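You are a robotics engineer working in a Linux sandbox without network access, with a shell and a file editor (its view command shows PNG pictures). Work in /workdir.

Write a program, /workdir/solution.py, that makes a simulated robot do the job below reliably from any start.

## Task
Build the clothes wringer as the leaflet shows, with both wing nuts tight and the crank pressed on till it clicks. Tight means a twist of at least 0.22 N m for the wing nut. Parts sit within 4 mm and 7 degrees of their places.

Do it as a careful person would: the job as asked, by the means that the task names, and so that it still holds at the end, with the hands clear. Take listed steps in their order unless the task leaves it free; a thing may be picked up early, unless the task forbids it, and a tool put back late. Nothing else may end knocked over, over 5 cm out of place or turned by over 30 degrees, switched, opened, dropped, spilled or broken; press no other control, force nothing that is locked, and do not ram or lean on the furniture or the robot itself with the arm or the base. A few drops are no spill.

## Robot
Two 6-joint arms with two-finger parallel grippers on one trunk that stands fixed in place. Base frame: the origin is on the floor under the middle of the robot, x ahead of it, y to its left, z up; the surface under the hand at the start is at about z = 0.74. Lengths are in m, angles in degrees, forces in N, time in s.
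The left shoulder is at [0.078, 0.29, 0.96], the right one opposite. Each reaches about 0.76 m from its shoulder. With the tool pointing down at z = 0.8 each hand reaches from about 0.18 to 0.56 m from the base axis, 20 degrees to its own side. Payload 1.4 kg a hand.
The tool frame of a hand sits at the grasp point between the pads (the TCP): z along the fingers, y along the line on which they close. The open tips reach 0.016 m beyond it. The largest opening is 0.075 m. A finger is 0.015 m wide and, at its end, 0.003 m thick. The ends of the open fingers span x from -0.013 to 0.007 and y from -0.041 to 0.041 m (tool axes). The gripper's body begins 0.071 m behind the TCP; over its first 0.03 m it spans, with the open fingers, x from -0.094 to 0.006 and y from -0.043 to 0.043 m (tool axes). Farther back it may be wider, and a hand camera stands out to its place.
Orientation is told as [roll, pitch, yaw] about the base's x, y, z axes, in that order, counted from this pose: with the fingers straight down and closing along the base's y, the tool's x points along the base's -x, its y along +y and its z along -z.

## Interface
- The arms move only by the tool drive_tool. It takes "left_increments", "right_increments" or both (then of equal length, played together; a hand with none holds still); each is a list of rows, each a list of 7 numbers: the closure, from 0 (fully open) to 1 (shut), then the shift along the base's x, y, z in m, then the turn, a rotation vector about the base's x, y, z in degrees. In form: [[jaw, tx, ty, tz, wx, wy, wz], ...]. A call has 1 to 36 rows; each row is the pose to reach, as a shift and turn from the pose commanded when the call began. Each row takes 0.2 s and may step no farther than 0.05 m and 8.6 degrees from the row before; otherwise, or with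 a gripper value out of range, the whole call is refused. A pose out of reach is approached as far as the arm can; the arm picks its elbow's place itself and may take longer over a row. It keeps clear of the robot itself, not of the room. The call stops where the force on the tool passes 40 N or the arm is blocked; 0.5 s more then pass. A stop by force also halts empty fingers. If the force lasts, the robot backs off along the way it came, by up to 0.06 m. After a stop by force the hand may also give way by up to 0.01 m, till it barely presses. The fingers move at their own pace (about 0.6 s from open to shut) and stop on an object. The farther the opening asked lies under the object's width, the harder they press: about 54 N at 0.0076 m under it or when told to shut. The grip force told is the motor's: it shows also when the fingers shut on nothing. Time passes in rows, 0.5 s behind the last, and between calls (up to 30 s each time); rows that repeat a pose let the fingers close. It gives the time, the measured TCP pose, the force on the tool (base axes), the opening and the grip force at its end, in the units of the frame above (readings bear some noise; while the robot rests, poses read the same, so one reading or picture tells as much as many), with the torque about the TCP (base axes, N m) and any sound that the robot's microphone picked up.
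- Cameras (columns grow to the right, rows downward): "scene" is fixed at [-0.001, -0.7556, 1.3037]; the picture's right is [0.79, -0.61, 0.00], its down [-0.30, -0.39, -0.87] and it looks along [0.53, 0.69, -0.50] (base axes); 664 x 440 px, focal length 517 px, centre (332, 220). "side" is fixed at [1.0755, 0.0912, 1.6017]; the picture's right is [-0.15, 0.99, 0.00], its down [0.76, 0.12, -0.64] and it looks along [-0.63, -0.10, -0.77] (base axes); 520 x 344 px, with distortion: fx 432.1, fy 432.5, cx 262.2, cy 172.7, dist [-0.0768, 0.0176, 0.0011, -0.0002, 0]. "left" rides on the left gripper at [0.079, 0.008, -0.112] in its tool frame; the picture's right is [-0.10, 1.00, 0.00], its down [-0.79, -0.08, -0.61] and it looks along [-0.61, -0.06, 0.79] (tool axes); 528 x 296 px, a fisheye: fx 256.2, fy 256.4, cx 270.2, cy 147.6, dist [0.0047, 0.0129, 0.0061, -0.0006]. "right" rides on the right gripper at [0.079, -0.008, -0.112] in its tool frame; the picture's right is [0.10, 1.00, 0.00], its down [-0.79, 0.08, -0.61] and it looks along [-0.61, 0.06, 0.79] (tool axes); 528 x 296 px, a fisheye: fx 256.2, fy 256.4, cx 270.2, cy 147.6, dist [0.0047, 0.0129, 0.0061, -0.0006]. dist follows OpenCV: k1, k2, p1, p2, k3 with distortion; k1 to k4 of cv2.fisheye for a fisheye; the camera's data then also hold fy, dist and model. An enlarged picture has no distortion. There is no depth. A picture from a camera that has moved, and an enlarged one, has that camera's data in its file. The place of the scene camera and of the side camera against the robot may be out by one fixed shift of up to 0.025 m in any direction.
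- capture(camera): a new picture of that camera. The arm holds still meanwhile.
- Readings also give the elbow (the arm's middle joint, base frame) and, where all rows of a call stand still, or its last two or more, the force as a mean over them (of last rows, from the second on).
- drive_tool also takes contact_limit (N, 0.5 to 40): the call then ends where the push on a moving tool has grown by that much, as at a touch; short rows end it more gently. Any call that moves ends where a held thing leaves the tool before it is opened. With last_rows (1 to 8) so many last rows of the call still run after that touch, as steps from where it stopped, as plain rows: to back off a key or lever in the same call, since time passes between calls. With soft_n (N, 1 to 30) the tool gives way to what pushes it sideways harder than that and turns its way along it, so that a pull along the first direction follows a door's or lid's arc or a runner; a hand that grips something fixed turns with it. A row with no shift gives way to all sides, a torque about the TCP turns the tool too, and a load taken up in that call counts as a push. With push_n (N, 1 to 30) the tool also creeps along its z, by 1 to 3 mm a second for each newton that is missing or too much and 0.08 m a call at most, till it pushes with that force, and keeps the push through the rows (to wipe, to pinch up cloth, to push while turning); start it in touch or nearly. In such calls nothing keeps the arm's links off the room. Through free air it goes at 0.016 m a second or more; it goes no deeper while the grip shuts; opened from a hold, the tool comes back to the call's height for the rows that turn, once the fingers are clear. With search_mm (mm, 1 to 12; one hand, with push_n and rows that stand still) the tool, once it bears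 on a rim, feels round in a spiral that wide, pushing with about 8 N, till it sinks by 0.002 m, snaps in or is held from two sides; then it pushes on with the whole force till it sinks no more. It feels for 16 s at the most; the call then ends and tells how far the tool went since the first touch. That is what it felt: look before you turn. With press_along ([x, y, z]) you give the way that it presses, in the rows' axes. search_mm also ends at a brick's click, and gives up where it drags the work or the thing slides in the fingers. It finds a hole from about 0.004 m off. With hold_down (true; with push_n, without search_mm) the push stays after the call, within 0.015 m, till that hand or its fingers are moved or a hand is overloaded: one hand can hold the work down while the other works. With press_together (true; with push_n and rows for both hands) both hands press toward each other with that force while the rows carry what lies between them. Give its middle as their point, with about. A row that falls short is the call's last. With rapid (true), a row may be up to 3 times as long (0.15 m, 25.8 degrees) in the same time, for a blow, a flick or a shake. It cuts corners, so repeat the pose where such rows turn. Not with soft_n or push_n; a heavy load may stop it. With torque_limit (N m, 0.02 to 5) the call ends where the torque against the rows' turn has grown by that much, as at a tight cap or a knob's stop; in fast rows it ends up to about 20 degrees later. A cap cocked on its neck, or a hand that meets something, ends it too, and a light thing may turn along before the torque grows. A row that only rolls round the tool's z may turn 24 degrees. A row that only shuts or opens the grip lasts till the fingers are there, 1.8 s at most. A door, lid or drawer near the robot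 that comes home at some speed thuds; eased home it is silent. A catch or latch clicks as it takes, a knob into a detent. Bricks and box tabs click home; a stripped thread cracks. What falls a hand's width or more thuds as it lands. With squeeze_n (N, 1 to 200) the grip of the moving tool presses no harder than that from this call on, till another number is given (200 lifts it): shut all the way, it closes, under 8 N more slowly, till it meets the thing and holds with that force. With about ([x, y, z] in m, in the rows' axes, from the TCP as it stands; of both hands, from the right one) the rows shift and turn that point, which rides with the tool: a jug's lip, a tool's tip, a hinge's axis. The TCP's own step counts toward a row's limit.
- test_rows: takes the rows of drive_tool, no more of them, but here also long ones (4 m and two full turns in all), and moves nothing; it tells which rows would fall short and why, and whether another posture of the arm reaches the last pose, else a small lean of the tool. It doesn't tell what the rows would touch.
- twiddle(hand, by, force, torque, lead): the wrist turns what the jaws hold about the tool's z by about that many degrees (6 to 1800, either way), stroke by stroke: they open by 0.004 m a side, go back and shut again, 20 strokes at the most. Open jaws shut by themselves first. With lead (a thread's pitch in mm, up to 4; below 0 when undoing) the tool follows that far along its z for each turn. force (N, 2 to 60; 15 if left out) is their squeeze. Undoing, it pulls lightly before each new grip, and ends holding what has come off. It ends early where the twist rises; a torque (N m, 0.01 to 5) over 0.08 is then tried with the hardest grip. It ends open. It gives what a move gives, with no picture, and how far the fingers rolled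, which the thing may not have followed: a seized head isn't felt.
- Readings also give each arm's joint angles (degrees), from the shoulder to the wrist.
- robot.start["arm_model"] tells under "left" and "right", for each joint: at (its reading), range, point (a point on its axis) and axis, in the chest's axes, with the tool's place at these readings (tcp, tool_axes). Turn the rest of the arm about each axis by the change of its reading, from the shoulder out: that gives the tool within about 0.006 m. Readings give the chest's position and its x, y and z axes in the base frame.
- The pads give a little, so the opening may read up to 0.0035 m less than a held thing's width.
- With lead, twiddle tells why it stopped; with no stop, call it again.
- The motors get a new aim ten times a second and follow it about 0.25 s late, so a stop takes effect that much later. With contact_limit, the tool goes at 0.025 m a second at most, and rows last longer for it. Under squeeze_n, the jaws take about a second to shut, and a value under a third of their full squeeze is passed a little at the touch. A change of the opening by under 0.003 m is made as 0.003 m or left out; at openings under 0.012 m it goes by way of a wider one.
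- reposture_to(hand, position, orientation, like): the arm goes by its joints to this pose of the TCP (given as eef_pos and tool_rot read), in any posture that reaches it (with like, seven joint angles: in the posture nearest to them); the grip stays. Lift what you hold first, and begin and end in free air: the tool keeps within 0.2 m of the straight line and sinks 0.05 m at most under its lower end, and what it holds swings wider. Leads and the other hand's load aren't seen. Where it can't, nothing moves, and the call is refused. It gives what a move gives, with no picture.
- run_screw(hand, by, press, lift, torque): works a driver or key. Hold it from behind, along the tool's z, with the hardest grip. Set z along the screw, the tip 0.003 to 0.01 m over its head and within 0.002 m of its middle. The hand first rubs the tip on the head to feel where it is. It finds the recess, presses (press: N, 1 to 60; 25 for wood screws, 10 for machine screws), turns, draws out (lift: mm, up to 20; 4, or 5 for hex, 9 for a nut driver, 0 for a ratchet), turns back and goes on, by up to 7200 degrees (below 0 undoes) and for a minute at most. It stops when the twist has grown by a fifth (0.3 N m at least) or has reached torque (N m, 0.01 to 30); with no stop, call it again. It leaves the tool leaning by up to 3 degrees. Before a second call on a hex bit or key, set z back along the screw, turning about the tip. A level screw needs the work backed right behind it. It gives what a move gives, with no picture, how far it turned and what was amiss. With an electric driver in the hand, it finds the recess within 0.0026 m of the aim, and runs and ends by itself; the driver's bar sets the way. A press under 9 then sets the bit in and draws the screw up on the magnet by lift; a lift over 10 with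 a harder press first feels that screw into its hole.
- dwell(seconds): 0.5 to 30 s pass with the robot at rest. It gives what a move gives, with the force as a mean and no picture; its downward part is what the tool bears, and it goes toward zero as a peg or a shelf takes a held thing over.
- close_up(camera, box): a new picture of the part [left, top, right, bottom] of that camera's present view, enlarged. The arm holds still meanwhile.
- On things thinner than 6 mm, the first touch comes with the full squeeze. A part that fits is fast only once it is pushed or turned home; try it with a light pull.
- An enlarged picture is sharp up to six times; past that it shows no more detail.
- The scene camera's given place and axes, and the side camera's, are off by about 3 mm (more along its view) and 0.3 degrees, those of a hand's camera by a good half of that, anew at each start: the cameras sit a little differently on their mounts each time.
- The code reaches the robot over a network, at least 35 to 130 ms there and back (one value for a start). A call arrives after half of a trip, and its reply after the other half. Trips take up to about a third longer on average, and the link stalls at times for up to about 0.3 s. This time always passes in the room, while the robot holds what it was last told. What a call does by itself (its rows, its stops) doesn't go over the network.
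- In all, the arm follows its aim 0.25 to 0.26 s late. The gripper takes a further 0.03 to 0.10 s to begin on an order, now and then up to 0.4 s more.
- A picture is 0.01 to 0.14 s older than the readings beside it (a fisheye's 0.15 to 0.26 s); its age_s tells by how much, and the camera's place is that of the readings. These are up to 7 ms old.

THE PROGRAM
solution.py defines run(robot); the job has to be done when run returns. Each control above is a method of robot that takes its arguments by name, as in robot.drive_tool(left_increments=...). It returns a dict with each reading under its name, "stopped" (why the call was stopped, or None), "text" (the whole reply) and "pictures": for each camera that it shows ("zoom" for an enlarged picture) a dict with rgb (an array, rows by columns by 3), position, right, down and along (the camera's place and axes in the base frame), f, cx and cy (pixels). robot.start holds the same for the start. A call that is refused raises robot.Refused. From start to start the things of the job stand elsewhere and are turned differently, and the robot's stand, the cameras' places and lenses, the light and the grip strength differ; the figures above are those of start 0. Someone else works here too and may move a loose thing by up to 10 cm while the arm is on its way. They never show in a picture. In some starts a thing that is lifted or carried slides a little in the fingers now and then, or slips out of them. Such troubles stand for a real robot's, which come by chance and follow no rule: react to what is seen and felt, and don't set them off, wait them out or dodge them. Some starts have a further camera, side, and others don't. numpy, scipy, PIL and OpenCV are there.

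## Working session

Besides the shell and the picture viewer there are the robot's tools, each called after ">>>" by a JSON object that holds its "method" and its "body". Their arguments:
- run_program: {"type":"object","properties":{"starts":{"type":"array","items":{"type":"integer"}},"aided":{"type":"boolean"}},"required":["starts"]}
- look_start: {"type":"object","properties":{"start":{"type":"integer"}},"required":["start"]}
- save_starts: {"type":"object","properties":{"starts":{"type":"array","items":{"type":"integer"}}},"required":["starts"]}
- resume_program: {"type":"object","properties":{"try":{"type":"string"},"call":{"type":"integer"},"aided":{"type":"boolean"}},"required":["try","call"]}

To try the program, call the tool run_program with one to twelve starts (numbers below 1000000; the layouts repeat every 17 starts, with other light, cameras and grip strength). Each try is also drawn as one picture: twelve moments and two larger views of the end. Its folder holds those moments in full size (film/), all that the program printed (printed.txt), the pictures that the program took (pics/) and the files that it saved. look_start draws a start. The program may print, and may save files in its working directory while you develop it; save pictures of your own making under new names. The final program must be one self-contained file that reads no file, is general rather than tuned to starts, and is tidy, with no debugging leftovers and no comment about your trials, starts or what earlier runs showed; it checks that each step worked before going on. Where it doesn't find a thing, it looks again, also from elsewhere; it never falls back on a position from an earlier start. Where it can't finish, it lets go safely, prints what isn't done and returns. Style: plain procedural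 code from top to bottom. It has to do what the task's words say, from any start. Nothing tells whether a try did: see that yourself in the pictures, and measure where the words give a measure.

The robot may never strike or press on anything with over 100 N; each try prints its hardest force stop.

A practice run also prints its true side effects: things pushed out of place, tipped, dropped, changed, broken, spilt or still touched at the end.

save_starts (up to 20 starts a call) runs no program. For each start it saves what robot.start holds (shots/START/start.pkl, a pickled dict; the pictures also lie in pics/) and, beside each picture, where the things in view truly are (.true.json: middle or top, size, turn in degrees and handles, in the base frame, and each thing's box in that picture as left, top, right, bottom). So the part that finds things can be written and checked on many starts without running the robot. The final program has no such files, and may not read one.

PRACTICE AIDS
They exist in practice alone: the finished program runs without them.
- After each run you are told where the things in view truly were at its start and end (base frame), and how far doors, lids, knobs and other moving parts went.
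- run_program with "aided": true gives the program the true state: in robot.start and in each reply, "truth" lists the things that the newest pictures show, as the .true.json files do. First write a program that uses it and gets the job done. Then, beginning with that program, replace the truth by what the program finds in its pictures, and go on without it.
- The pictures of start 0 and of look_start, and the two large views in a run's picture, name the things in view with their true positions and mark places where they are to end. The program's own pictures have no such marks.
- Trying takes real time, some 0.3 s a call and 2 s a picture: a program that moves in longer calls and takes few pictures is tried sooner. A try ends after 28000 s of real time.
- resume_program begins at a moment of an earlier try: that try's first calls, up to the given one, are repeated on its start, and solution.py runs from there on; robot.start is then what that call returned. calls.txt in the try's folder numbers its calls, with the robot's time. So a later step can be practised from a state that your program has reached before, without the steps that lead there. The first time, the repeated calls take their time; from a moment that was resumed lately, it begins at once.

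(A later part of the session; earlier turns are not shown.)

```bash
cd /workdir; cat src/65*.py src/70*.py
```

```text
# ---------------------------------------------------------------- finding things on the table

UPRIGHT = np.eye(3)
BOARD = 8 * MM
PLANKS = ('bridge', 'feed board')
LARGE_PARTS = ('drip pan', 'grey roller', 'cream roller', 'crank', *PLANKS)
SMALL_PARTS = ('bottom bearing', 'tall bearing', 'pinned bearing', 'spring', 'wing nut')
TINTS = {'drip pan': (0, -150, -250, 35), 'grey roller': (-100, -150, -200, 20), 'cream roller': (100, -150, -200, 25),
         'crank': (0, 250, 0, -75), 'bridge': (0, 250, -250, -5), 'feed board': (0, -250, 250, 5)}


def turned(rotations, first, last, step):
    return [rot(Z, yaw) @ rotation for rotation in rotations for yaw in np.arange(first, last, step)]


def ways_to_lie(kind, toppled=False):
    """The rotations in which a kind of part may be found."""
    if kind == 'spring':
        return turned([UPRIGHT], 0, 360, 90) + turned([rot(X, lean) @ rot(Z, spin) for lean in (90, 58) for spin in (0, 120, 240)], 0, 360, 15)
    if kind == 'wing nut':
        return turned([UPRIGHT] + toppled * [rot(X, 180)], 0, 180, 12) + turned([rot(X, 90), rot(X, 112)], 0, 360, 12)
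    if kind == 'crank':
        return turned([rot(Y, -90)] + toppled * [rot(Y, 90)], 0, 360, 10)
    if 'bearing' in kind:
        standing = turned([UPRIGHT], 0, 180, 12)
        leaning = [rot(Y, lean) @ rotation for lean in (20, -20) for rotation in standing]
        return standing + leaning + toppled * turned([rot(X, 180), rot(X, 90), rot(Y, 90)], 0, 360, 12)
    if kind == 'parts board':
        return turned([UPRIGHT], -3 - 9 * toppled, 4 + 9 * toppled, 3)
    return turned([UPRIGHT], 0, 360, 4) if toppled else turned([UPRIGHT, rot(Z, 180)][:1 + (kind == 'grey roller')], 82, 99, 4)


def resting(kind, rotation, point, level):
    """The pose of a part that is turned so and rests at that level, its middle over the point."""
    model = FRAME if kind == 'frame' else MODELS[kind]
    middle = rotation @ model.centre
    return pose((point[0] - middle[0], point[1] - middle[1], level - (model.corners @ rotation[2]).min()), rotation)


def masked_responses(view, shrink, known):
    """The edge maps of the view, blank at known bodies; of large ones, on which parts may lie, only at their edges."""
    maps = responses(view, shrink).copy()
    mask = np.zeros(maps.shape[1:], np.uint8)
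    for model, place in list(known) + view.screens:
        if model.size > 0.1:
            pixels = project(view, apply(place, model.points[visible_edges(view, model, place, most=3000)]))
            mask[tuple((pixels[:, ::-1] / shrink).astype(int).T)] = 1
        for corners in model.pieces if model.size <= 0.1 else ():
            points = apply(place, corners)
            if apply(inverse(view.pose), points)[:, 2].min() > 0.02:
                cv2.fillConvexPoly(mask, cv2.convexHull(((project(view, points) + 0.5) / shrink).astype(np.int32)), 1)
    mask = cv2.dilate(mask, np.ones((2 * round(4 / shrink) + 1,) * 2))
    mask[[0, -1]] = mask[:, [0, -1]] = 1
    maps[:, mask > 0] = 0.1
    return maps


def scan(view, maps, shrink, model, place, offsets):
    """The best of the offsets from a pose for the model's edges, as (score, pose)."""
    index = visible_edges(view, model, place, most=120, anywhere=True)
    index = index[np.searchsorted(np.cumsum(model.lengths[index]), np.linspace(0.005, 0.995, 90) * model.lengths[index].sum())]
    points = apply(place, model.points[index])
    normals = edge_pixels(view, points, model.tangents[index] @ place[:3, :3].T)[1]
    ways = np.round(np.arctan2(normals[:, 1], normals[:, 0]) * 8 / np.pi).astype(int) % 8
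    points = apply(inverse(view.pose), points).astype(np.float32)
    for some, kept in ((slice(2, None, 5), len(offsets) // 12 + 1), (slice(None), 1)):
        x, y, z = points[some].T[:, None] + (offsets @ view.pose[:3, :3]).astype(np.float32).T[:, :, None]
        scale = np.float32(view.f / shrink) / np.maximum(z, 0.02)
        rows = (y * scale + (view.cy / shrink + 0.5)).astype(np.int32).clip(0, maps.shape[1] - 1)
        columns = (x * scale + (view.cx / shrink + 0.5)).astype(np.int32).clip(0, maps.shape[2] - 1)
        scores = maps[ways[some], rows, columns].mean(1)
        offsets, best = offsets[np.argsort(-scores)[:kept]], scores.max()
    return best, shifted(place, offsets[0])


def candidates(view, kind, rotations, level, low, high, known=(), count=6):
    """The likeliest poses of a kind of thing whose middle lies between two corners of the table's plane."""
    model = FRAME if kind == 'frame' else MODELS[kind]
    step, tile = (4 * MM, 0.12) if model.size > 0.1 else (1.6 * MM, 0.05)
    depth = np.linalg.norm(np.r_[(np.array(low) + high) / 2, level] - view.pose[:3, 3])
    shrink = int(np.clip(round(0.7 * step * view.f / depth), 1, 6))
    maps = masked_responses(view, shrink, known)
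    steps = np.arange(-tile / 2, tile / 2, step)
    offsets = block(steps, steps, (0,))
    found = []
    for centre in block(*(np.arange(a + tile / 2, b + tile / 2, tile) for a, b in zip(low, high)), (level,)):
        if in_picture(view, project(view, centre), -0.4 * tile * view.f / depth):
            found += [scan(view, maps, shrink, model, resting(kind, rotation, centre, level), offsets) for rotation in rotations]
    chosen = []
    for score, place in sorted(found, key=lambda entry: -entry[0]):
        alike = sum(np.linalg.norm(apply(place, model.centre) - apply(other, model.centre)) < 0.012 for other in chosen)
        if alike < 2 and len(chosen) < count:
            chosen.append(place)
    return chosen


def on_level(view, pixel, level):
    """The point at that height which a pixel shows."""
    ray = view.pose[:3, :3] @ ((pixel[0] - view.cx) / view.f, (pixel[1] - view.cy) / view.f, 1)
    return view.pose[:3, 3] + ray * (level - view.pose[2, 3]) / min(ray[2], -0.05)


def busy_spots(view, known, level):
    """The points at a level around which edges gather that no known body explains, the busiest first."""
    scale = view.f / np.linalg.norm(on_level(view, np.array(view.rgb.shape[1::-1]) / 2, level) - view.pose[:3, 3]) / 2
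    maps = np.array([cv2.GaussianBlur(layer, (0, 0), 7 * MM * scale) for layer in masked_responses(view, 2, known)])
    busy = np.sort(maps, axis=0)[2:6].mean(0)
    rows, columns = np.nonzero((busy > 0.125) & (busy >= cv2.dilate(busy, np.ones((int(0.02 * scale) | 1,) * 2))))
    return [on_level(view, (2 * columns[k], 2 * rows[k]), level) for k in np.argsort(-busy[rows, columns])[:12]]


def holes_seen(view, model, place):
    """Evidence from whether a plank's holes look dark; its straight edges alone could be those of any board."""
    evidence = 0.0
    for hole in model.holes:
        points = apply(place, np.vstack([hole, hole + block((-5, 5), (-5, 5), (0,)) * MM]))
        pixels = project(view, points)
        if in_picture(view, pixels).all() and not screened(view.screens, view.pose[:3, 3], points).any():
            inside, *around = (view.tones[round(row), round(column)].mean() for column, row in pixels)
            evidence += 100 * (np.clip(min(around) - inside, 0, 0.5) - 0.25)
    return evidence


def tint_seen(view, kind, place, known):
    """Evidence from a large part's colour: how much lighter, redder and yellower than a plain grey it is."""
    line = block((0,), (-25, -35, -45), (-55.5,)) if kind == 'crank' else block((0,), range(-80, 81, 20), (5,))
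    points = apply(place, line * MM)
    pixels = project(view, points)
    pixels = pixels[in_picture(view, pixels) & ~screened(known + view.screens, view.pose[:3, 3], points)]
    if kind not in TINTS or not len(pixels):
        return 0.0
    red, green, blue = np.median([view.tones[round(row), round(column)] for column, row in pixels], axis=0)
    return np.clip(np.dot(TINTS[kind], (green - 5.3, red - green, green - blue, 1)), -50, 50)


def weigh(views, kind, place, known, in_line=True):
    """Fits a supposed part to the views, one after the other, and sums up the evidence for it.

    In line means that the pose already matches the first view.
    """
    model = MODELS[kind]
    spread = spread_of(5 * MM, (6, 6, 8)) if model.size < 0.1 else spread_of((8 * MM, 8 * MM, 2 * MM), (0.5, 0.5, 2))
    find = SimpleNamespace(kind=kind, evidence=0.0, score=0.0, sightings=0)
    for view in views:
        slack, pivot = spread + spread_of(1.5 * MM, 0.5), apply(place, model.centre)
        if in_line and view is views[0]:
            fit = refine([view], [(model, place)], pivot, slack, (8, 6, 4, 3), known)
        else:
            fit = register(view, (model, place), pivot, slack + spread_of(model.size / 60, 0), known, tries=2)
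        if fit.count > 12:
            find.evidence += (fit.count * (fit.score - 0.4) + holes_seen(view, model, fit.motion @ place)
                              + tint_seen(view, kind, fit.motion @ place, known))
            if fit.score > GOOD_FIT:
                place, spread = fit.motion @ place, inverse(inverse(slack) + fit.information)
                find.score, find.sightings = max(find.score, fit.score), find.sightings + 1
        if not find.sightings:
            break
    find.place, find.middle = place, apply(place, model.centre)
    return find


def lacking(kind):
    return 1 + (kind in SMALL_PARTS or kind == 'feed board') - sum(thing.kind == kind for thing in cell.things)


def overlap(first, second):
    """Whether one of two bodies has matter deep within the other's bounds."""
    for (model, place), (other, other_place) in ((first, second), (second, first)):
        cores = apply(inverse(other_place) @ place, 0.7 * model.outline + 0.3 * model.centre)
        if (distances(other, cores, 0.0) < -1.5 * MM).mean() > 0.02 or np.linalg.norm(cores.mean(0) - other.centre) < 0.012:
            return True
    return False


def accept(finds):
    """Takes the best find at each place for true, as far as such parts are lacking."""
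    taken = parts_known()
    for find in sorted(finds, key=lambda find: -find.evidence):
        body = MODELS[find.kind], find.place
        if find.evidence > 6 and find.score > 0.5 and not any(overlap(body, other) for other in taken):
            taken.append(body)
            if lacking(find.kind):
                cell.things.append(make_thing(find.kind, find.place))


def parts_known(but=None):
    return bodies_of(thing for thing in cell.things if thing.kind != 'parts board' and thing is not but)


def find_large_parts(areas, kinds, reach, toppled=False):
    """Looks within reach of the middles of some areas, a list of (middle, views).

    The planks come last: when other parts are known, their straight edges mislead less.
    """
    for some in ([kind for kind in kinds if kind not in PLANKS], [kind for kind in kinds if kind in PLANKS]):
        known, finds = parts_known(), []
        for kind in filter(lacking, some):
            level = cell.table + BOARD * (0 if kind == 'parts board' else 1 + (kind in PLANKS))
            for middle, views in areas:
                finds += [weigh([view] + [other for other in views if other is not view], kind, place, known)
                          for view in views for place in candidates(view, kind, ways_to_lie(kind, toppled), level,
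                                                                    middle[:2] - reach, middle[:2] + reach, known)]
        accept(finds)


def find_small_parts(views, kinds, toppled=False):
    known, finds = parts_known(), []
    steps = np.arange(-15, 16, 1.5) * MM
    for view in views:
        maps = masked_responses(view, 3, known)
        for spot in busy_spots(view, known, cell.table + 0.02) if any(map(lacking, kinds)) else ():
            if any(find.score > 0.62 and find.sightings > 1 and np.linalg.norm(find.middle - spot) < 0.02 for find in finds):
                continue
            for kind in filter(lacking, kinds):
                scans = [scan(view, maps, 3, MODELS[kind], resting(kind, rotation, spot, cell.table + 0.006), block(steps, steps, (0,)))
                         for rotation in ways_to_lie(kind, toppled)]
                finds += [weigh([view] + [other for other in views if other is not view], kind, place, known)
                          for score, place in sorted(scans, key=lambda entry: -entry[0])[:3] if score > 0.3]
    accept(finds)


def frame_in(view, yaws):
    """The best pose and score of the frame in a view of the whole table."""
    places = candidates(view, 'frame', turned([UPRIGHT], *yaws), cell.table, (0.25, -0.36), (0.85, 0.36))
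    fits = [refine([view], [(FRAME, place)], apply(place, FRAME.centre), spread_of(0.015, (0.3, 0.3, 4)), (6, 4, 3))
            for place in places]
    return max(((fit.motion @ place, fit.score) for fit, place in zip(fits, places)), key=lambda entry: entry[1])


def in_frame(*point):
    return apply(cell.frame.pose, point)


def sight_frame(arm, bearing, leans=(50, 60, 40)):
    """Measures the frame, and with it the arm, from a good way off."""
    middle = in_frame(0, 0.04 * arm.side, 0.09)
    bearings = 180 - arm.side * (bearing + np.array([0, -15, 15, -30]))
    return look_from(arm, middle, 0.36, directions(leans, bearings)) and observe(snap(arm, middle, 0.17), cell.frame, 25)


def find_frame():
    """Finds the frame roughly with a fixed camera, then exactly with both hands' cameras."""
    cell.frame = make_thing('frame', np.eye(4))
    cameras = [name for name in ('scene', 'side') if name in cell.robot.start['pictures']]
    for camera, yaws in [('scene', (-18, 19, 6))] + [(name, (-90, 90, 6)) for name in cameras]:
        height, width = cell.robot.start['pictures'][camera]['rgb'].shape[:2]
        view = make_view(cell.robot.close_up(camera=camera, box=[0, 0, width, height])['pictures']['zoom'])
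        place, score = frame_in(view, yaws)
        if score > 0.5:
            put_frame(place, 0.025)
            cell.things = [cell.frame]
        for arm in cell.arms:
            park(arm)
        if score > 0.5 and all([calibrate(arm) for arm in cell.arms]):
            cell.table = cell.frame.pose[2, 3]
            cell.fixtures.append((LEAFLET, cell.frame.pose))
            return
    raise RuntimeError('the frame was not found')


def regain_frame():
    """Measures the frame from afar, and finds it anew if it has been moved."""
    for arm in sorted(cell.arms, key=lambda arm: len(held_by(arm))):
        for bearing in (30, 0):
            if look_from(arm, in_frame(0, 0, 0.09), 0.42, directions((45, 55, 35), 180 - arm.side * (bearing + np.array([0, -15, 15])))):
                view = snap(arm, in_frame(0, 0, 0.09), 0.27)
                if observe(view, cell.frame, 25):
                    return
                place, score = frame_in(view, (yaw_of(cell.frame.pose) - 24, yaw_of(cell.frame.pose) + 25, 6))
                believed = cell.frame.pose
                put_frame(place, 6 * MM)
                if observe(view, cell.frame, 25):
                    return
                cell.frame.pose = believed
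        park(arm)
    raise RuntimeError('the frame was not found again')


def put_frame(place, doubt):
    cell.frame.pose = pose((*place[:2, 3], cell.table), rot(Z, yaw_of(place)))
    set_doubt(FRAME_ERRORS, spread_of((doubt, doubt, doubt / 8), (0.05, 0.05, 1)))


def yaw_of(place):
    return np.degrees(np.arctan2(place[1, 0], place[0, 0]))


def calibrate(arm):
    set_jaws(arm, OPENING)
    find_fingers(arm)
    seen = sum(sight_frame(arm, bearing) for bearing in (50, 5))
    park(arm)
    return seen > 0


def views_of(arm, point, distance, radius, leans, bearing):
    """A list with one view of a point from above, or an empty one if the camera can't get there."""
    if not look_from(arm, point, distance, directions(leans, 180 - arm.side * (bearing + np.array([0, -20, 20, -45, 45, 80])))):
        return []
    view = snap(arm, point, radius)
    observe(view, cell.frame, 8)
    return [view]


def survey():
    """Finds the loose parts, which are laid out beside the frame and before it."""
    beside, before = [], []
    for arm in cell.arms:
        beside.append(views_of(arm, in_frame(-0.08, 0.31 * arm.side, 0.02), 0.47, 0.25, (35, 45, 25), 10)
                      + views_of(arm, in_frame(-0.17, 0.29 * arm.side, 0.02), 0.34, 0.17, (20, 30, 10), -10))
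        before += views_of(arm, in_frame(-0.17, 0.12 * arm.side, 0.02), 0.3, 0.115, (20, 30, 10), 30)
        before += views_of(arm, in_frame(-0.17, 0, 0.02), 0.3, 0.115, (30, 20, 40), 50)
        park(arm)
    for view in sum(beside, before):
        update_view(view)
    find_large_parts([(in_frame(-0.165, 0, 0), before)], ['parts board'], 0.06)
    find_large_parts([(in_frame(-0.07, 0.32 * arm.side, 0), views) for arm, views in zip(cell.arms, beside)], LARGE_PARTS, 0.17)
    find_small_parts(before, SMALL_PARTS)
    cell.last_seen = in_frame(-0.17, 0, 0)
    search(cell.last_seen)


def forget_gone(views):
    """Forgets the loose parts that the views should show but don't."""
    for thing in held_by(None):
        if thing.kind in SMALL_PARTS + LARGE_PARTS:
            others = bodies_of(other for other in cell.things if other is not thing)
            middle = apply(thing.pose, thing.model.centre)
            showing = [view for view in views if in_picture(view, project(view, middle), 60)
                       and not screened(others + view.screens, view.pose[:3, 3], middle[None])[0]]
            if len(showing) > 1 and not any(weigh([view], thing.kind, thing.pose, others, False).sightings for view in showing):
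                forget(thing)


def forget(thing):
    cell.things = [other for other in cell.things if other is not thing]
    cell.subject = None


def search(near):
    """Looks for the parts that are lacking, from a point outward, over all the table in reach."""
    spots = block(np.arange(0.27, 0.7, 0.14), np.arange(-0.56, 0.6, 0.16), (cell.table + 0.02,))
    spots = spots[np.argsort(np.linalg.norm(spots - near, axis=1))]
    for spot in [np.r_[near[:2], cell.table + 0.02], *spots]:
        small, large = (list(filter(lacking, kinds)) for kinds in (SMALL_PARTS, LARGE_PARTS))
        if not small + large:
            break
        arm = min(cell.arms, key=lambda arm: np.linalg.norm(arm.foot - spot) + len(held_by(arm)))
        park(other_arm(arm))
        distance, radius = (0.3, 0.125) if small else (0.42, 0.23)
        views = views_of(arm, spot, distance, radius, (20, 30, 10, 45), -10) + views_of(arm, spot, distance, radius, (35, 45, 25), 50)
        forget_gone(views)
        for toppled in (False, True):
            find_small_parts(views, SMALL_PARTS, toppled)
        find_large_parts([(spot, views)], LARGE_PARTS, 0.17, True)
```

```bash
cd /workdir; cat src/75*.py src/80*.py
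```

```text
# ---------------------------------------------------------------- choosing grips
# A grip is the tool's pose in the part's frame. Grips and the postures that they ask for are given
# costs, which grow as reach, room or hold get scarce and are infinite where these are lacking.

PAD_SPOT, TIP_SPOT = np.array([(-1, 0, 7), (1.5, 0, 11.5)]) * MM
PAD = np.array([(x, 0, z) for z in np.arange(15, -10, -2) for x in np.arange(5.5, 0.9 * (z - 16), -2)]) * MM
SLACK = 3 * MM
STROKE = 80


def pinches(kind):
    """The ways to pinch a part, in mm: the closing axis, the width, the points between the pads and a cost."""
    spokes = [rot(Y, angle) @ X for angle in range(0, 180, 15)]
    if 'bearing' in kind:
        height = {'bottom bearing': 20, 'tall bearing': 45, 'pinned bearing': 18}[kind]
        levels = [level for level in (3, 8, 14, 22, 31, 37, 42) if level <= height] + [height - 2] * (height < 25)
        return [(Y, 27, block((-11, -4, 4, 11), (0,), levels), 0), (X, 37.8, block((0,), (-11.6, 11.6), levels[::2]), 2)]
    if 'roller' in kind:
        return [(spoke, 44, block((0,), (-20, 0, 20), (0,)) + out * np.cross(spoke, Y), 0) for spoke in spokes for out in (-4, 4)]
    if kind == 'spring':
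        return [(rot(X, 90) @ spoke, 16.6, block((0,), (0,), (4, 10, 20.6, 26.6)), 0) for spoke in spokes]
    if kind in PLANKS:
        width, thickness = (56, 12) if kind == 'bridge' else (46, 10)
        inward, middle = width / 2 - 13, (thickness / 2,)
        return [(X, width, block((0,), (-132, -120, -90, -60, -30, 0, 30, 60, 90, 120, 132), (thickness - 3,)), 0),
                (Z, thickness, block((-inward, inward), (-80, -40, 0, 40, 80), middle), 0),
                (Z, thickness, block((-17, -13, 13, 17), (-131, -125, 125, 131), middle), 0)]
    if kind == 'wing nut':
        return [(X, 35.5, block((0,), (0,), (13, 16)), 0), (Y, 4, block((-13.5, 13.5), (0,), (15, 18)), 0.5),
                (Y, 15.6, block((0,), (0,), (6, 9)), 0.5)]
    if kind == 'crank':
        return ([(spoke, 22.2, block((0,), (-28, -40), (-55.5,)), 0) for spoke in spokes[::2]]
                + [(spoke, 21, block((0,), (4, 9), (0,)), 0) for spoke in spokes[::2]]
                + [(Y, 5.6, block((0,), (-2.8,), (-22, -30)), 0), (X, 21, block((0,), (-2.8,), (-18, -30)), 0)])
    return [(X, 0.8, block((-49.6, 49.6), (-60, -40, -20, 0, 20, 40, 60), (13, 16)), 0)]


@cache
def grips_of(kind):
    """All grips on a kind of part, with their widths and costs."""
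    model = MODELS[kind]
    solid = make_model([corners / MM for corners in model.pieces], 9)
    rows = []
    for axis, width, points, cost in pinches(kind):
        first = unit(np.cross(axis, Y if abs(axis[1]) < 0.5 and kind != 'spring' else Z))
        rotations = [rot(axis, angle) @ np.column_stack([np.cross(side * axis, first), side * axis, first])
                     for side in (1, -1) for angle in range(0, 360, 10)]
        spots = [PAD_SPOT] + (kind in ('wing nut', 'spring')) * [TIP_SPOT]
        poses = np.array([pose(point * MM - rotation @ spot, rotation) for spot in spots for point in points for rotation in rotations])
        touch = np.minimum(*(distances(solid, apply(poses, PAD + side * (width / 2 - 0.4) * MM * Y), MM) < 0.3 * MM
                             for side in (1, -1)))
        area = 4 * touch.sum(1) + 1e-9
        middle = apply(inverse(poses), model.centre[None])[:, 0] - 4 * touch @ PAD / area[:, None]
        costs = cost + 50 / area + (np.linalg.norm(middle, axis=1) / (0.02 if 'roller' in kind else 0.08)) ** 2
        free = clearance(gripper(width * MM + 2 * SLACK), poses, [(solid, np.eye(4))], SLACK) > SLACK - MM
        rows += [(place, width * MM, cost) for place, cost, good in zip(poses, costs, free & (area > 25)) if good]
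    return SimpleNamespace(**dict(zip(('poses', 'widths', 'costs'), map(np.array, zip(*rows)))))


def some_of(grips, index):
    return SimpleNamespace(poses=grips.poses[index], widths=grips.widths[index], costs=grips.costs[index])


def grip_on(thing):
    """The present grip on a held part, as a set of one."""
    return SimpleNamespace(poses=inverse(thing.pose)[None], widths=np.array([thing.width]), costs=np.zeros(1))


def symmetries(kind):
    """The motions that leave a part the same as far as its use goes."""
    if kind in ('crank', 'grey roller'):
        ends = [np.eye(4)]
    else:
        ends = [np.eye(4), turn(X if kind == 'spring' else Z, 180)]
    if 'roller' in kind or kind == 'spring':
        spins = [turn(Z if kind == 'spring' else Y, angle) for angle in range(0, 360, 15)]
    elif kind == 'wing nut':
        spins = [turn(Z, angle) for angle in range(0, 180, 10)]
    else:
        spins = [np.eye(4), turn(X, 180)] if kind == 'tall bearing' else [np.eye(4)]
    middle = pose(MODELS[kind].centre * Z * (kind != 'crank'))
    return np.array([middle @ end @ spin @ inverse(middle) for end in ends for spin in spins])


def reach_costs(arm, tools, motions=()):
    """What it costs the arm to reach the tool poses, and these after each of the motions."""
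    room = np.min([leeway(postures_for(arm, motion @ tools)) for motion in [np.eye(4), *motions]], axis=0)
    return np.where(room > 2, 8 / (room.clip(2) + 1), np.inf)


def room_costs(tools, widths, obstacles, floor):
    """What the gripper's nearness to the obstacles and the floor costs, with its jaws a little wider than the widths."""
    _, some, back = np.unique(np.column_stack([np.round(tools.reshape(-1, 16), 4) + 0.0, widths]), axis=0,
                              return_index=True, return_inverse=True)
    tools, widths, room = tools[some], widths[some], np.zeros(len(some))
    for width in np.unique(widths):
        index = np.flatnonzero(widths == width)
        parts = gripper(width + 2 * SLACK)
        room[index] = np.minimum(2 * (height_of(parts[:2], tools[index]) - floor) + MM,
                                 (height_of(parts[2:], tools[index]) - cell.table - BOARD) / 2)
        for movers, share, least in ((parts[:2], 1, 0), (parts[2:], 0.5, 4 * MM), (gripper(width)[:2], 1, 0)):
            index = index[room[index] > 0]
            room[index] = np.minimum(room[index], share * (clearance(movers, tools[index], obstacles, 8 * MM / share + least) - least))
    return np.where(room > 0, 6 * MM / (room.clip(0) + MM), np.inf)[back.ravel()]


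def costs_at(arm, grips, places, obstacles, floor, motions=(), extra=0.0):
    """The costs of the grips (rows) on a part at each of the places (columns).

    Without motions to make there, the hand comes along its own axis and leaves upward. Poses that were tried in vain cost more.
    """
    tools = (places[None] @ grips.poses[:, None]).reshape(-1, 4, 4)
    costs = reach_costs(arm, tools, motions or (pose(-0.045 * tools[:, :3, 2]), pose(0.04 * Z)))
    costs += (extra + np.zeros((len(grips.poses), len(places)))).ravel()
    index = np.flatnonzero(costs < np.inf)
    costs[index] += room_costs(tools[index], np.repeat(grips.widths, len(places))[index], obstacles, floor)
    for tried in arm.tried:
        costs[index] += 2 * (np.linalg.norm((tools[index] - tried)[:, :3] * (1, 1, 1, 15), axis=(1, 2)) < 0.6)
    return costs.reshape(len(grips.poses), len(places))


def obstacles_for(thing):
    return bodies_of(other for other in cell.things if other is not thing and other.holder not in cell.arms) + cell.fixtures


def floor_under(model, place):
    return np.clip(apply(place, model.corners)[:, 2].min(), cell.table, cell.table + BOARD)


def pick_costs(arm, thing, grips):
    place = place_of(thing)
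    return grips.costs + costs_at(arm, grips, place[None], obstacles_for(thing), floor_under(thing.model, place))[:, 0]


def seat_costs(arm, thing, grips, seat):
    """For each grip, the least cost of bringing the part to its seat, and the pose in which to let go of it.

    A nut's cost is the highest along its first stroke.
    """
    options = [(cell.frame.pose @ place @ symmetry, cost, height) for place, cost, height in seat.releases
               for symmetry in symmetries(thing.kind)]
    costs = np.full((len(grips.poses), len(options)), np.inf)
    way = cell.frame.pose[:3, :3] @ seat.way
    for height in sorted({height for _, _, height in options}):
        columns = [number for number, option in enumerate(options) if option[2] == height]
        extra = np.array([options[number][1] for number in columns])
        rows = np.flatnonzero(costs.min(1) > extra.min() + 2)
        costs[np.ix_(rows, columns)] = costs_at(
            arm, some_of(grips, rows), np.array([options[number][0] for number in columns]), obstacles_for(thing),
            cell.table, [pose(-way * (seat.mouth + 0.015 - height))], extra)
    if thing.kind == 'wing nut':
        costs = np.max([np.roll(costs, angle // 10, axis=1) for angle in range(0, STROKE + 1, 10)], axis=0)
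    return costs.min(1), [options[number] for number in costs.argmin(1)]


def likely(costs, count):
    """The indices of up to so many of the cheaper entries, varied but with the very cheapest."""
    order = np.argsort(costs)
    order = order[costs[order] < min(costs.min() + 3, 1e3)]
    return order[np.unique((np.linspace(0, 1, count) ** 1.5 * (len(order) - 1)).astype(int))] if len(order) else order


def stages(thing):
    """The poses in which a small part can be set down on the parts board, where it has most room."""
    boards = [other for other in cell.things if other.kind == 'parts board']
    if thing.kind not in SMALL_PARTS or not boards:
        return np.zeros((0, 4, 4))
    spots = apply(boards[0].pose, block((-0.033, -0.015, 0.005, 0.03), np.arange(-0.135, 0.14, 0.015), (BOARD,)))
    room = np.min([distances(model, apply(inverse(place), spots + 0.01 * Z), 0.09) for model, place in parts_known(but=thing)], axis=0)
    rests = turned([UPRIGHT] + (thing.kind == 'wing nut') * [rot(X, 90)], 0, 360, 30)
    places = []
    while room.max() > 0.028 and len(places) < 4 * len(rests):
        spot = spots[room.argmax()]
        places += [resting(thing.kind, rest, spot, cell.table + BOARD) for rest in rests]
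        room[np.linalg.norm(spots - spot, axis=1) < 0.05] = 0
    return np.array(places).reshape(-1, 4, 4)


def meeting_places(thing):
    """The poses in free air in which a part can go from one hand to the other."""
    rolls = range(0, 360, 45) if thing.kind == 'crank' or thing.kind in SMALL_PARTS else (0, 45, -45)
    places = np.array([pose(point, rotation) @ pose(-thing.model.centre)
                       for point in block((0.3, 0.38), (-0.1, 0, 0.1), (cell.table + 0.15, cell.table + 0.27))
                       for rotation in turned([rot(Y, roll) for roll in rolls], 0, 360, 30)])
    return places[clearance([(thing.model, np.eye(4))], places, obstacles_for(thing), 0.04) > 0.035]


def onward_costs(thing, seat):
    """For each arm, what each grip on the part costs from when it is taken until the part is in its seat."""
    grips = grips_of(thing.kind)
    return {arm.name: grips.costs + seat_costs(arm, thing, grips, seat)[0] for arm in cell.arms}


def ways_by_stage(arm, thing, grips, onward):
    """For each grip, the least cost of setting the part down and taking it anew, and where to do so."""
    places, obstacles, floor = stages(thing), obstacles_for(thing), cell.table + BOARD
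    after = np.full(len(places), np.inf)
    for taker in cell.arms if len(places) else ():
        index = likely(onward[taker.name], 150)
        costs = costs_at(taker, some_of(grips_of(thing.kind), index), places, obstacles, floor)
        after = np.vstack([after, costs + onward[taker.name][index, None]]).min(0)
    if not (after < np.inf).any():
        return np.full(len(grips.poses), np.inf), None
    costs = costs_at(arm, grips, places, obstacles, floor, extra=after + 2.5)
    return costs.min(1), places[costs.argmin(1)]


def ways_by_hand(arm, thing, grips, onward):
    """For each grip, the least cost of passing the part to the other hand, where to do so and that hand's grip."""
    taker, places, obstacles = other_arm(arm), meeting_places(thing), obstacles_for(thing)
    index = likely(onward[taker.name], 60)
    if not len(index):
        return np.full(len(grips.poses), np.inf), None, None
    takes = some_of(grips_of(thing.kind), index)
    given = costs_at(arm, grips, places, obstacles, cell.table + 0.02, extra=5 * (places[:, 2, 3] - cell.table))
    taken = costs_at(taker, takes, places, obstacles, cell.table + 0.02) + onward[taker.name][index, None]
    costs, choices = [], []
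    for grip, width, give in zip(grips.poses, grips.widths, given):
        giver = [(model, grip @ pose(-back * Z) @ offset) for model, offset in gripper(width + 0.012) for back in (0, 0.035)]
        room = np.min([clearance(gripper(takes.widths.max() + 0.016), takes.poses @ pose(-back * Z), giver, 0.03)
                       for back in (0, 0.025, 0.05)], axis=0)
        total = give + taken + np.where(room > 5 * MM, 0.03 / room.clip(MM), np.inf)[:, None]
        for _ in range(8):
            j, k = np.unravel_index(total.argmin(), total.shape)
            if total[j, k] == np.inf or arms_pass(arm, places[k] @ grip, places[k] @ takes.poses[j]):
                break
            total[np.linalg.norm(takes.poses[:, :3, :3] - takes.poses[j, :3, :3], axis=(1, 2)) < 0.5, k] = np.inf
        else:
            total[j, k] = np.inf
        costs.append(total[j, k] + (1 if thing.kind in LARGE_PARTS else 5))
        choices.append((j, k))
    return np.array(costs), places[[k for _, k in choices]], [some_of(takes, [j]) for j, _ in choices]


def arms_pass(arm, tool, other_tool):
    """Whether the wrists and forearms stay clear while the other hand comes along its axis to its pose."""
    ours = arm_bodies(arm, tool, 0.03)
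    for back in (0, 0.05):
        theirs = arm_bodies(other_arm(arm), other_tool @ pose(-back * Z), 0.03)
        if min(clearance(a[4:], np.eye(4)[None], b, 0.02)[0] for a, b in ((ours, theirs), (theirs, ours))) < 0.015:
            return False
    return True


def choose_pick(things, seat):
    """The part, the arm and the grip with which the seat is filled at the least cost."""
    options = []
    for thing in things:
        grips, onward = grips_of(thing.kind), onward_costs(thing, seat)
        for arm in cell.arms:
            picks = pick_costs(arm, thing, grips)
            total = picks + onward[arm.name] - grips.costs
            index = likely(picks, 150)
            if len(index) and total.min() > picks.min() + 6:
                total[index] = np.minimum(total[index], picks[index] + ways_by_stage(arm, thing, some_of(grips, index), onward)[0])
            index = likely(picks, 30)
            if len(index) and total.min() > picks.min() + (5 if thing.kind in LARGE_PARTS else 14):
                total[index] = np.minimum(total[index], picks[index] + ways_by_hand(arm, thing, some_of(grips, index), onward)[0])
            total = np.minimum(total, picks + 100)
            options.append((total.min(), thing, arm, total.argmin()))
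    cost, thing, arm, index = min(options, key=lambda option: option[0])
    if cost == np.inf:
        raise RuntimeError(f'no grip on the {seat.kind} is in reach')
    return thing, arm, some_of(grips, [index])


# ---------------------------------------------------------------- where the parts belong, in the frame's axes

def make_seat(kind, point, mouth, heights, cost=0.0, rotation=UPRIGHT, way=-Z, sites=((0, 0, 0),), aim=(1.2, 0.5)):
    """A part's place, given in mm. Coming along the way, the part meets its guides at the mouth's distance from there.

    It may be let go at the heights, each mm of which has a cost. The sites are the points of the part that
    have to be brought within the aim, across and along the rollers.
    """
    place = pose(np.array(point) * MM, rotation)
    releases = [(shifted(place, -height * MM * way), cost * height, height * MM) for height in heights]
    return SimpleNamespace(kind=kind, place=place, mouth=mouth * MM, way=way, releases=releases,
                           sites=np.array(sites) * MM, aim=np.array(aim) * MM, part=None, done=False)


def pan_seat():
    seat = make_seat('drip pan', (0, 0, 12.5), 5, (1,), sites=((-50, 95, 0), (-50, -95, 0)), aim=(1.8, 1.8))
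    edge = pose((-50 * MM, 0, 13.5 * MM))
    seat.releases += [(edge @ turn(Y, -lean) @ inverse(edge) @ seat.releases[0][0], lean / 10, MM) for lean in (10, 20, 30)]
    return seat


def leaflet_seats():
    """The seats in the order of the leaflet's steps."""
    ends = (126, -126)
    holes = [(0, y, 0) for y in ends]
    return [
        pan_seat(),
        *(make_seat('bottom bearing', (0, y, 70), 115, range(17, 100, 10), 0.05) for y in ends),
        make_seat('grey roller', (0, 0, 89.2), 108, (1,), sites=holes, aim=(3, 1.5)),
        *(make_seat('tall bearing', (0, y, 90), 95, range(1, 72, 10), 0.05) for y in ends),
        make_seat('cream roller', (0, 0, 134.2), 63, (1,), sites=holes, aim=(3, 1.5)),
        *(make_seat('pinned bearing', (0, y, 135), 50, (12, 18, 24, 30, 36), 0.05) for y in ends),
        *(make_seat('spring', (0, y, 153), 14, (2, 5, 8, 10), 0.2, aim=(1, 1)) for y in ends),
        make_seat('bridge', (0, 0, 185), 21, (1, 5, 9), 0.2, sites=((-20.7, 126, 0), (20.7, -126, 0)), aim=(0.7, 0.7)),
        *(make_seat('wing nut', (-20.7 * np.sign(y), y, 198), 8, (3.5,), aim=(0.7, 0.7)) for y in ends),
        *(make_seat('feed board', (x, 0, 97), 14.5, (1, 4, 7, 9), 0.2, sites=holes, aim=(1, 1)) for x in (56.5, -56.5)),
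        make_seat('crank', (0, -171, 89.2), 18, (0,), way=Y, sites=((0, 18, 0),), aim=(0.7, 0.7)),
    ]
```

```bash
cd /workdir; cat src/85*.py src/88*.py src/90*.py
```

```text
# ---------------------------------------------------------------- taking and passing on

def middle_of(thing):
    return apply(place_of(thing), thing.model.centre)


def lose(thing, why):
    """Gives up on a part's pose, to look for the part anew."""
    cell.last_seen = middle_of(thing)
    forget(thing)
    raise RuntimeError(f'the {thing.kind} {why}')


def find_spin(view, thing):
    """Gives a spring the coil whose spin about its axis fits its close views best."""
    screens = bodies_of(other for other in cell.things if other is not thing)
    thing.spins += [register(view, (coil, place_of(thing)), middle_of(thing), spread_of(4 * MM, 3), screens, 2).score for coil in COILS]
    thing.model = COILS[np.argmax(2 * thing.spins + np.roll(thing.spins, 1) + np.roll(thing.spins, -1))]


def look_at_grip(arm, thing):
    """Looks at the part where the fingers are, or are going. Tells whether it is there."""
    if thing.kind in SMALL_PARTS:
        view = snap(arm, middle_of(thing), 0.05)
    else:
        view = snap(arm, apply(true_pose(arm), 0.02 * Z), 0.08 if thing.kind == 'crank' else 0.2)
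    if thing.kind == 'spring' and thing.holder is None:
        find_spin(view, thing)
    return observe(view, thing)


def open_jaws(arm, tool, width):
    """Opens the jaws beyond a width, as far as they would have room at a pose."""
    opening = width + 2 * SLACK + MM
    while opening < width + 0.022 and clearance(gripper(opening + 3 * MM), tool[None], surroundings(arm))[0] > 2.5 * MM:
        opening += 3 * MM
    set_jaws(arm, opening)


def way_in(arm, tool):
    """The shift, in tool axes, from which the open hand best comes to a pose: in its fingers' plane, with most room."""
    up = unit(tool[2, :3] * (1, 0, 1))
    shifts = [length * way for length in (0.07, 0.05) for way in (-Z, unit(up - Z), up)]
    merits = []
    for shift in shifts:
        postures = postures_for(arm, tool @ pose(np.outer((1, 0.75, 0.5, 0.25), shift)))
        room = np.minimum(room_along(arm, postures), (0.01, 0.007, 0.004, 0.003))
        merits.append(room.sum() + MM * min(leeway(postures).min() - 2, 0) - 0.3 * MM * len(merits))
    return shifts[np.argmax(merits)]


def take(arm, thing, grip):
    """Brings the open hand to a grip on a part, looking at the part on the way, and shuts it."""
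    def tool(share):
        return place_of(thing) @ grip.poses[0] @ pose(share * back)

    width, back = grip.widths[0], -Z
    arm.tried.append(tool(0))
    open_jaws(arm, tool(0), width)
    back = way_in(arm, tool(0))
    travel(arm, tool(1))
    if thing.holder in cell.arms:
        take_up(thing, 1.5 * MM, 1)
    else:
        take_up(thing, 4 * MM, 3 if thing.kind in SMALL_PARTS else (0.5, 0.5, 1.5))
    if not look_at_grip(arm, thing):
        lose(thing, 'is not where it was')
    glide(arm, tool(0.028 / np.linalg.norm(back)), pace=0.012)
    if not look_at_grip(arm, thing):
        lose(thing, 'has gone from where it was')
    glide(arm, tool(0), pace=0.007)
    if gap(true_pose(arm), tool(0))[0] > 1.5 * MM:
        glide(arm, tool(0), pace=0.007)
    shift, spin = difference(inverse(tool(0)) @ true_pose(arm), np.eye(4))
    set_jaws(arm, 0)
    if not width - 4.5 * MM < arm.width < width + 3 * MM:
        let_go(arm, width)
        lose(thing, 'was missed by the fingers')
    thing.holder, thing.width, thing.borne = arm, width, 0.0
    thing.pose = inverse(grip.poses[0] @ pose(shift * (1, 0, 1), rot(spin * Y)))


def let_go(arm, width):
    """Opens the jaws and draws the hand back, by the roomiest of some straight ways, until it is clear."""
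    open_jaws(arm, true_pose(arm), width)
    tool = true_pose(arm)
    back, options = -tool[:3, 2], []
    for way in (back, unit(Z + back), Z, unit(Z - X), unit(back - X), -X):
        run = pose(np.outer(np.arange(0.008, 0.1, 0.008), way)) @ tool
        postures = postures_for(arm, run)
        room = room_along(arm, postures) + MM * leeway(postures).clip(None, 0)
        for count in range(3, len(run) + 1):
            tightness = ((room[:count] - 5 * MM).clip(None, 0) ** 2).sum() / MM
            options.append((tightness + 8 * max(0.013 - room[count - 1], 0) + 2 * MM * count, run[count - 1]))
    glide(arm, min(options, key=lambda option: option[0])[1], pace=0.008)


def check_hold(arm, thing):
    """Makes sure that the part is in the hand, and measures how it sits there."""
    if thing.width > 3 * MM and arm.width < max(thing.width - 5 * MM, 0.6 * MM):
        lose(thing, 'has slipped out of the fingers')
    cell.subject = thing
    set_doubt(SUBJECT_ERRORS, spread_of((1.5 * MM, 0.5 * MM, 1.5 * MM), (1, 4, 1), thing.pose[:3, :3].T))
    if not look_at_grip(arm, thing):
        lose(thing, 'is not seen in the hand')


def pick_up(arm, thing, grip):
    park(other_arm(arm))
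    take(arm, thing, grip)
    thing.borne = WEIGHTS.get(thing.kind, 0.0)
    glide(arm, shifted(true_pose(arm), 0.04 * Z), pace=0.012)
    check_hold(arm, thing)


def set_down(arm, thing, place):
    park(other_arm(arm))
    travel(arm, shifted(place @ inverse(thing.pose), 0.02 * Z))
    check_hold(arm, thing)
    glide(arm, shifted(place @ inverse(thing.pose), 0.5 * MM * Z), pace=0.005)
    thing.pose, thing.holder = place, None
    let_go(arm, thing.width)


def pass_on(arm, thing, place, grip):
    taker, width = other_arm(arm), thing.width
    park(taker)
    travel(arm, place @ inverse(thing.pose))
    check_hold(arm, thing)
    take(taker, thing, grip)
    thing.borne = WEIGHTS.get(thing.kind, 0.0)
    drive(taker, [taker.command])
    let_go(arm, width)
    park(arm)
    check_hold(taker, thing)


def carry_on(thing, seat):
    """Takes a held part one step nearer to its seat: into it, to the other hand, or down for a better grip."""
    arm, grip = thing.holder, grip_on(thing)
    (direct,), (release,) = seat_costs(arm, thing, grip, seat)
    if direct > 6:
        onward = onward_costs(thing, seat)
        (staged,), stage = ways_by_stage(arm, thing, grip, onward)
        (passed,), meeting, takes = ways_by_hand(arm, thing, grip, onward)
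        if passed < min(direct - 2, staged):
            return pass_on(arm, thing, meeting[0], takes[0])
        if staged < direct - 2:
            return set_down(arm, thing, stage[0])
    if direct == np.inf:
        raise RuntimeError(f'the {thing.kind} is held in a way that leads nowhere')
    return insert(arm, thing, seat, inverse(cell.frame.pose) @ release[0], release[2])


# ---------------------------------------------------------------- turning the wing nuts
# The studs are out of reach for an upright hand, so a nearly level hand swings about them in quarter turns.
# It holds the nut by the wings' ends and along the wings by turns.

PITCH = MM
TIGHT = 0.37
SWING_OPENING = 0.052


def swing_pose(nut, heading):
    """The tool's pose for holding a nut on its stud, for one heading of the hand or many."""
    return pose(place_of(nut)[:3, 3], rot(Z, heading)) @ tool_pose((2 * MM, 0, 14.5 * MM), 70)


def heading_of(arm):
    along = true_pose(arm)[:3, 2]
    return np.degrees(np.arctan2(along[1], along[0]))


def swing_end(arm, nut):
    """The heading at which the strokes end, so that they lie in the middle of the hand's room."""
    headings = np.arange(-120, 121, 5)
    tools = swing_pose(nut, headings)
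    free = reach_costs(arm, tools, [pose(0.03 * Z)]) < 1.5
    free &= clearance(gripper(SWING_OPENING)[2:], tools, surroundings(arm), 0.02) > 0.012
    if free.sum() < 20:
        raise RuntimeError('there is no room to turn the wing nut')
    return max(headings[free].min(), headings[free].mean() - 50)


def swing(arm, nut, heading, **options):
    start = heading_of(arm)
    return work(arm, swing_pose(nut, np.linspace(start, heading, int(abs(heading - start) / 7.2) + 2))[1:], **options)


def look_at_nut(arm, nut):
    """Measures a nut on its stud, however its wings stand. Tells whether it is there."""
    def evidence(yaw):
        nut.pose = expected @ turn(Z, yaw)
        take_up(nut, 0.4 * MM, (0.5, 0.5, 10))
        return fit_in(view, nut, cell.doubt).evidence

    view, expected = snap(arm, middle_of(nut), 0.045), nut.pose
    observe(view, cell.frame, 6)
    evidence(max(range(-90, 90, 30), key=evidence))
    return observe(view, nut, 0)


def stroke(arm, nut, end):
    """Grips the nut and turns it toward a heading, in small steps once it bears. Tells whether it got tight."""
    set_jaws(arm, 0)
    start, width, bearing = heading_of(arm), arm.width, False
    for _ in range(25):
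        if bearing:
            stopped = swing(arm, nut, heading_of(arm) - 7)
        else:
            stopped = swing(arm, nut, end, torque_limit=0.25)
        twist = arm.torque[2] * (not stopped)
        bearing = stopped or twist > 0.15
        if twist > TIGHT or heading_of(arm) < end + 4 or arm.width < width - 1.2 * MM:
            break
    turned_by = heading_of(arm) - start
    nut.pose = shifted(nut.pose @ turn(Z, turned_by), turned_by / 360 * PITCH * Z)
    set_jaws(arm, SWING_OPENING)
    return twist > TIGHT


def tighten(seat):
    def next_heading():
        return end + 15 + (yaw_of(place_of(nut)) + 3 - end - 15) % 90

    nut, arm = seat.part, cell.arms[int(seat.place[1, 3] < 0)]
    park(other_arm(arm))
    set_jaws(arm, SWING_OPENING)
    end = swing_end(arm, nut)
    travel(arm, shifted(swing_pose(nut, next_heading()), 0.02 * Z))
    look_at_nut(arm, nut)
    glide(arm, swing_pose(nut, next_heading()), pace=0.007)
    for _ in range(45):
        seen = look_at_nut(arm, nut)
        if abs(next_heading() - heading_of(arm)) > 3:
            swing(arm, nut, next_heading())
        if not seen or stroke(arm, nut, end):
            break
        swing(arm, nut, next_heading())
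    else:
        seen = False
    seat.done = seen and look_at_nut(arm, nut) and nut.pose[2, 3] < seat.place[2, 3] + 2 * MM
    let_go(arm, SWING_OPENING)
    if not seat.done:
        raise RuntimeError('the wing nut is not tight')


def start_thread(arm, seat, tool):
    """Gives the held nut its first quarter turn. Tells whether it then withstands a light pull."""
    work(arm, [about(cell.frame.pose @ seat.place, turn(Z, -angle)) @ tool for angle in np.linspace(0, STROKE, 13)[1:]])
    height = arm.reading[2, 3]
    drive(arm, [shifted(arm.command, 0.01 * Z)] * 2, 0.004)
    caught = arm.reading[2, 3] < height + 3 * MM
    if caught:
        drive(arm, [shifted(arm.command, -0.008 * Z)], 0.004)
    return caught


# ---------------------------------------------------------------- fitting parts into their seats

TRIES = 6


def site_points(seat, level):
    """The seat's sites with the part at that distance from its place."""
    return apply(cell.frame.pose, apply(seat.place, seat.sites) - level * seat.way)


def across(seat, vectors):
    """The two components, in the frame's axes, that lie across the seat's way."""
    return np.delete(vectors, np.abs(seat.way).argmax(), axis=-1)


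def vagueness(seat, spread):
    """How large a spread of a site's place is against the seat's aim."""
    axes = cell.frame.pose[:3, :3]
    return (np.sqrt(across(seat, np.diag(axes.T @ spread[:3, :3] @ axes))) / seat.aim).max()


def post_watcher(arm, thing, seat, level, last):
    """Brings the other hand's camera to where it tells most of how the part lies to its seat.

    That hand keeps out of the way of the working hand, which is bound for its last pose. Tells whether it got there.
    """
    watcher, points, screens = other_arm(arm), site_points(seat, level), arm_bodies(arm)
    sides = directions((40, 60, 78), 180 - watcher.side * np.arange(-60, 121, 15))
    avoid = [body for tool in (last, last @ pose(-0.06 * Z), shifted(last, 0.06 * Z)) for body in arm_bodies(arm, tool, 0.06)]
    for distance in np.array([0.22, 0.29]) + 0.4 * np.ptp(points[:, 1]):
        costs = np.zeros(len(sides))
        for point in points:
            belief = inverse(doubt_against_frame(thing, point) + spread_of(0.7 * MM, 0.3))
            for number, side in enumerate(sides):
                blur = sum(blur_from(points.mean(0) + distance * side, point, body, screens) for body in (cell.frame, thing))
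                costs[number] += 25 * np.log(vagueness(seat, inverse(belief + inverse(blur)))) / len(points)
        if look_from(watcher, points.mean(0), distance, sides, costs, avoid):
            return True
    return False


def measure(cameras, thing, seat, level, radius=0.06):
    """Looks at the frame and the part at the seat's sites. Tells whether the part was seen."""
    points = site_points(seat, level)
    seen = False
    for camera in cameras:
        eye = apply(true_pose(camera), camera.mount[:3, 3])
        screens = bodies_of([cell.frame]) + [body for arm in cell.arms for body in arm_bodies(arm)[:3]]
        shown = [point for point in points if in_lens(camera, point)[1]
                 and screened(screens, eye, point + block((-15, 15), (-15, 15), (5, 20)) * MM).mean() < 0.8]
        for point, reach in [(point, radius) for point in shown] if shown and radius < 0.1 and seat.kind != 'drip pan' else [(points.mean(0), 0.2)]:
            view = snap(camera, point, reach)
            observe(view, cell.frame, 6)
            seen |= observe(view, thing)
    return seen


def offsets(thing, seat, wanted):
    """How far the part's sites lie from where a pose wants them, in the frame's axes."""
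    symmetry = min(symmetries(thing.kind), key=lambda symmetry: gap(cell.frame.pose @ seat.place @ symmetry, wanted)[1])
    sites = apply(inverse(symmetry), seat.sites)
    return (apply(place_of(thing), sites) - apply(wanted, sites)) @ cell.frame.pose[:3, :3]


def insert(arm, thing, seat, release, height):
    """Lines the held part up before its seat, eases it in as far as the release and lets go.

    If it lands on its guides instead, it is lifted and tried again, aimed a little aside.
    """
    def part_at(level):
        return cell.frame.pose @ shifted(release, aside + (height - level) * seat.way)

    def tool_at_level(level):
        return part_at(level) @ inverse(thing.pose)

    def level_now():
        return height - offsets(thing, seat, part_at(height)).mean(0) @ seat.way

    park(other_arm(arm))
    aside, hover, entered = np.zeros(3), seat.mouth + 4 * MM, max(height, seat.mouth - 0.01)
    way = cell.frame.pose[:3, :3] @ seat.way
    arm.tried.append(tool_at_level(height))
    travel(arm, tool_at_level(hover + 0.014))
    check_hold(arm, thing)
    measure([arm], thing, seat, hover + 0.014)
    cameras = [other_arm(arm)] * post_watcher(arm, thing, seat, hover + 0.014, tool_at_level(height)) + [arm]
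    measure(cameras[:-1], thing, seat, hover + 0.014, 0.2)
    measure(cameras[:-1], thing, seat, hover + 0.014)
    for attempt in range(5):
        for _ in range(6):
            settle(arm, tool_at_level(hover), way)
            measure(cameras, thing, seat, hover)
            if (np.abs(across(seat, offsets(thing, seat, part_at(hover)))) < seat.aim).all():
                break
        drive(arm, [shifted(arm.command, (level_now() - entered) * way)] * 3, 0.002)
        measure(cameras, thing, seat, entered)
        if start_thread(arm, seat, tool_at_level(height)) if thing.kind == 'wing nut' else level_now() < seat.mouth - 4 * MM:
            break
        miss = offsets(thing, seat, part_at(hover)).mean(0) * (1 - np.abs(seat.way))
        aside = rot(seat.way, 120) @ aside if attempt else -seat.aim.mean() * unit(miss)
        glide(arm, shifted(true_pose(arm), -0.015 * way), pace=0.005)
        check_hold(arm, thing)
    else:
        raise RuntimeError(f'the {thing.kind} does not go in')
    aside = np.zeros(3)
    if height < entered:
        glide(arm, tool_at_level(height), pace=0.006)
    if thing.borne > 2:
        thing.borne = 0.0
        drive(arm, [arm.command] * 2, 0.004)
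    hand_over(thing, cell.frame)
    if thing.kind != 'wing nut':
        thing.pose = min(seat.place @ symmetries(thing.kind), key=lambda place: gap(place, release)[1])
    seat.part = thing
    let_go(arm, thing.width)
    take_up(thing, 2 * MM, 2)
    measure(cameras, thing, seat, 0)


def advance(seat):
    held = [thing for arm in cell.arms for thing in held_by(arm)]
    if seat.part is not None:
        tighten(seat) if seat.kind == 'wing nut' else setattr(seat, 'done', True)
    elif held:
        carry_on(held[0], seat)
    elif lacking(seat.kind):
        search(cell.last_seen)
    else:
        thing, arm, grip = choose_pick([thing for thing in held_by(None) if thing.kind == seat.kind], seat)
        pick_up(arm, thing, grip)


def fill(seat):
    """Fills a seat step by step, and starts anew from where things are if a step goes wrong."""
    for arm in cell.arms:
        arm.tried = []
    for _ in range(TRIES):
        try:
            advance(seat)
        except (RuntimeError, cell.robot.Refused) as trouble:
            print(f'{seat.kind}: {trouble}')
        if seat.done:
            return
    raise RuntimeError(f'the {seat.kind} could not be fitted')
```

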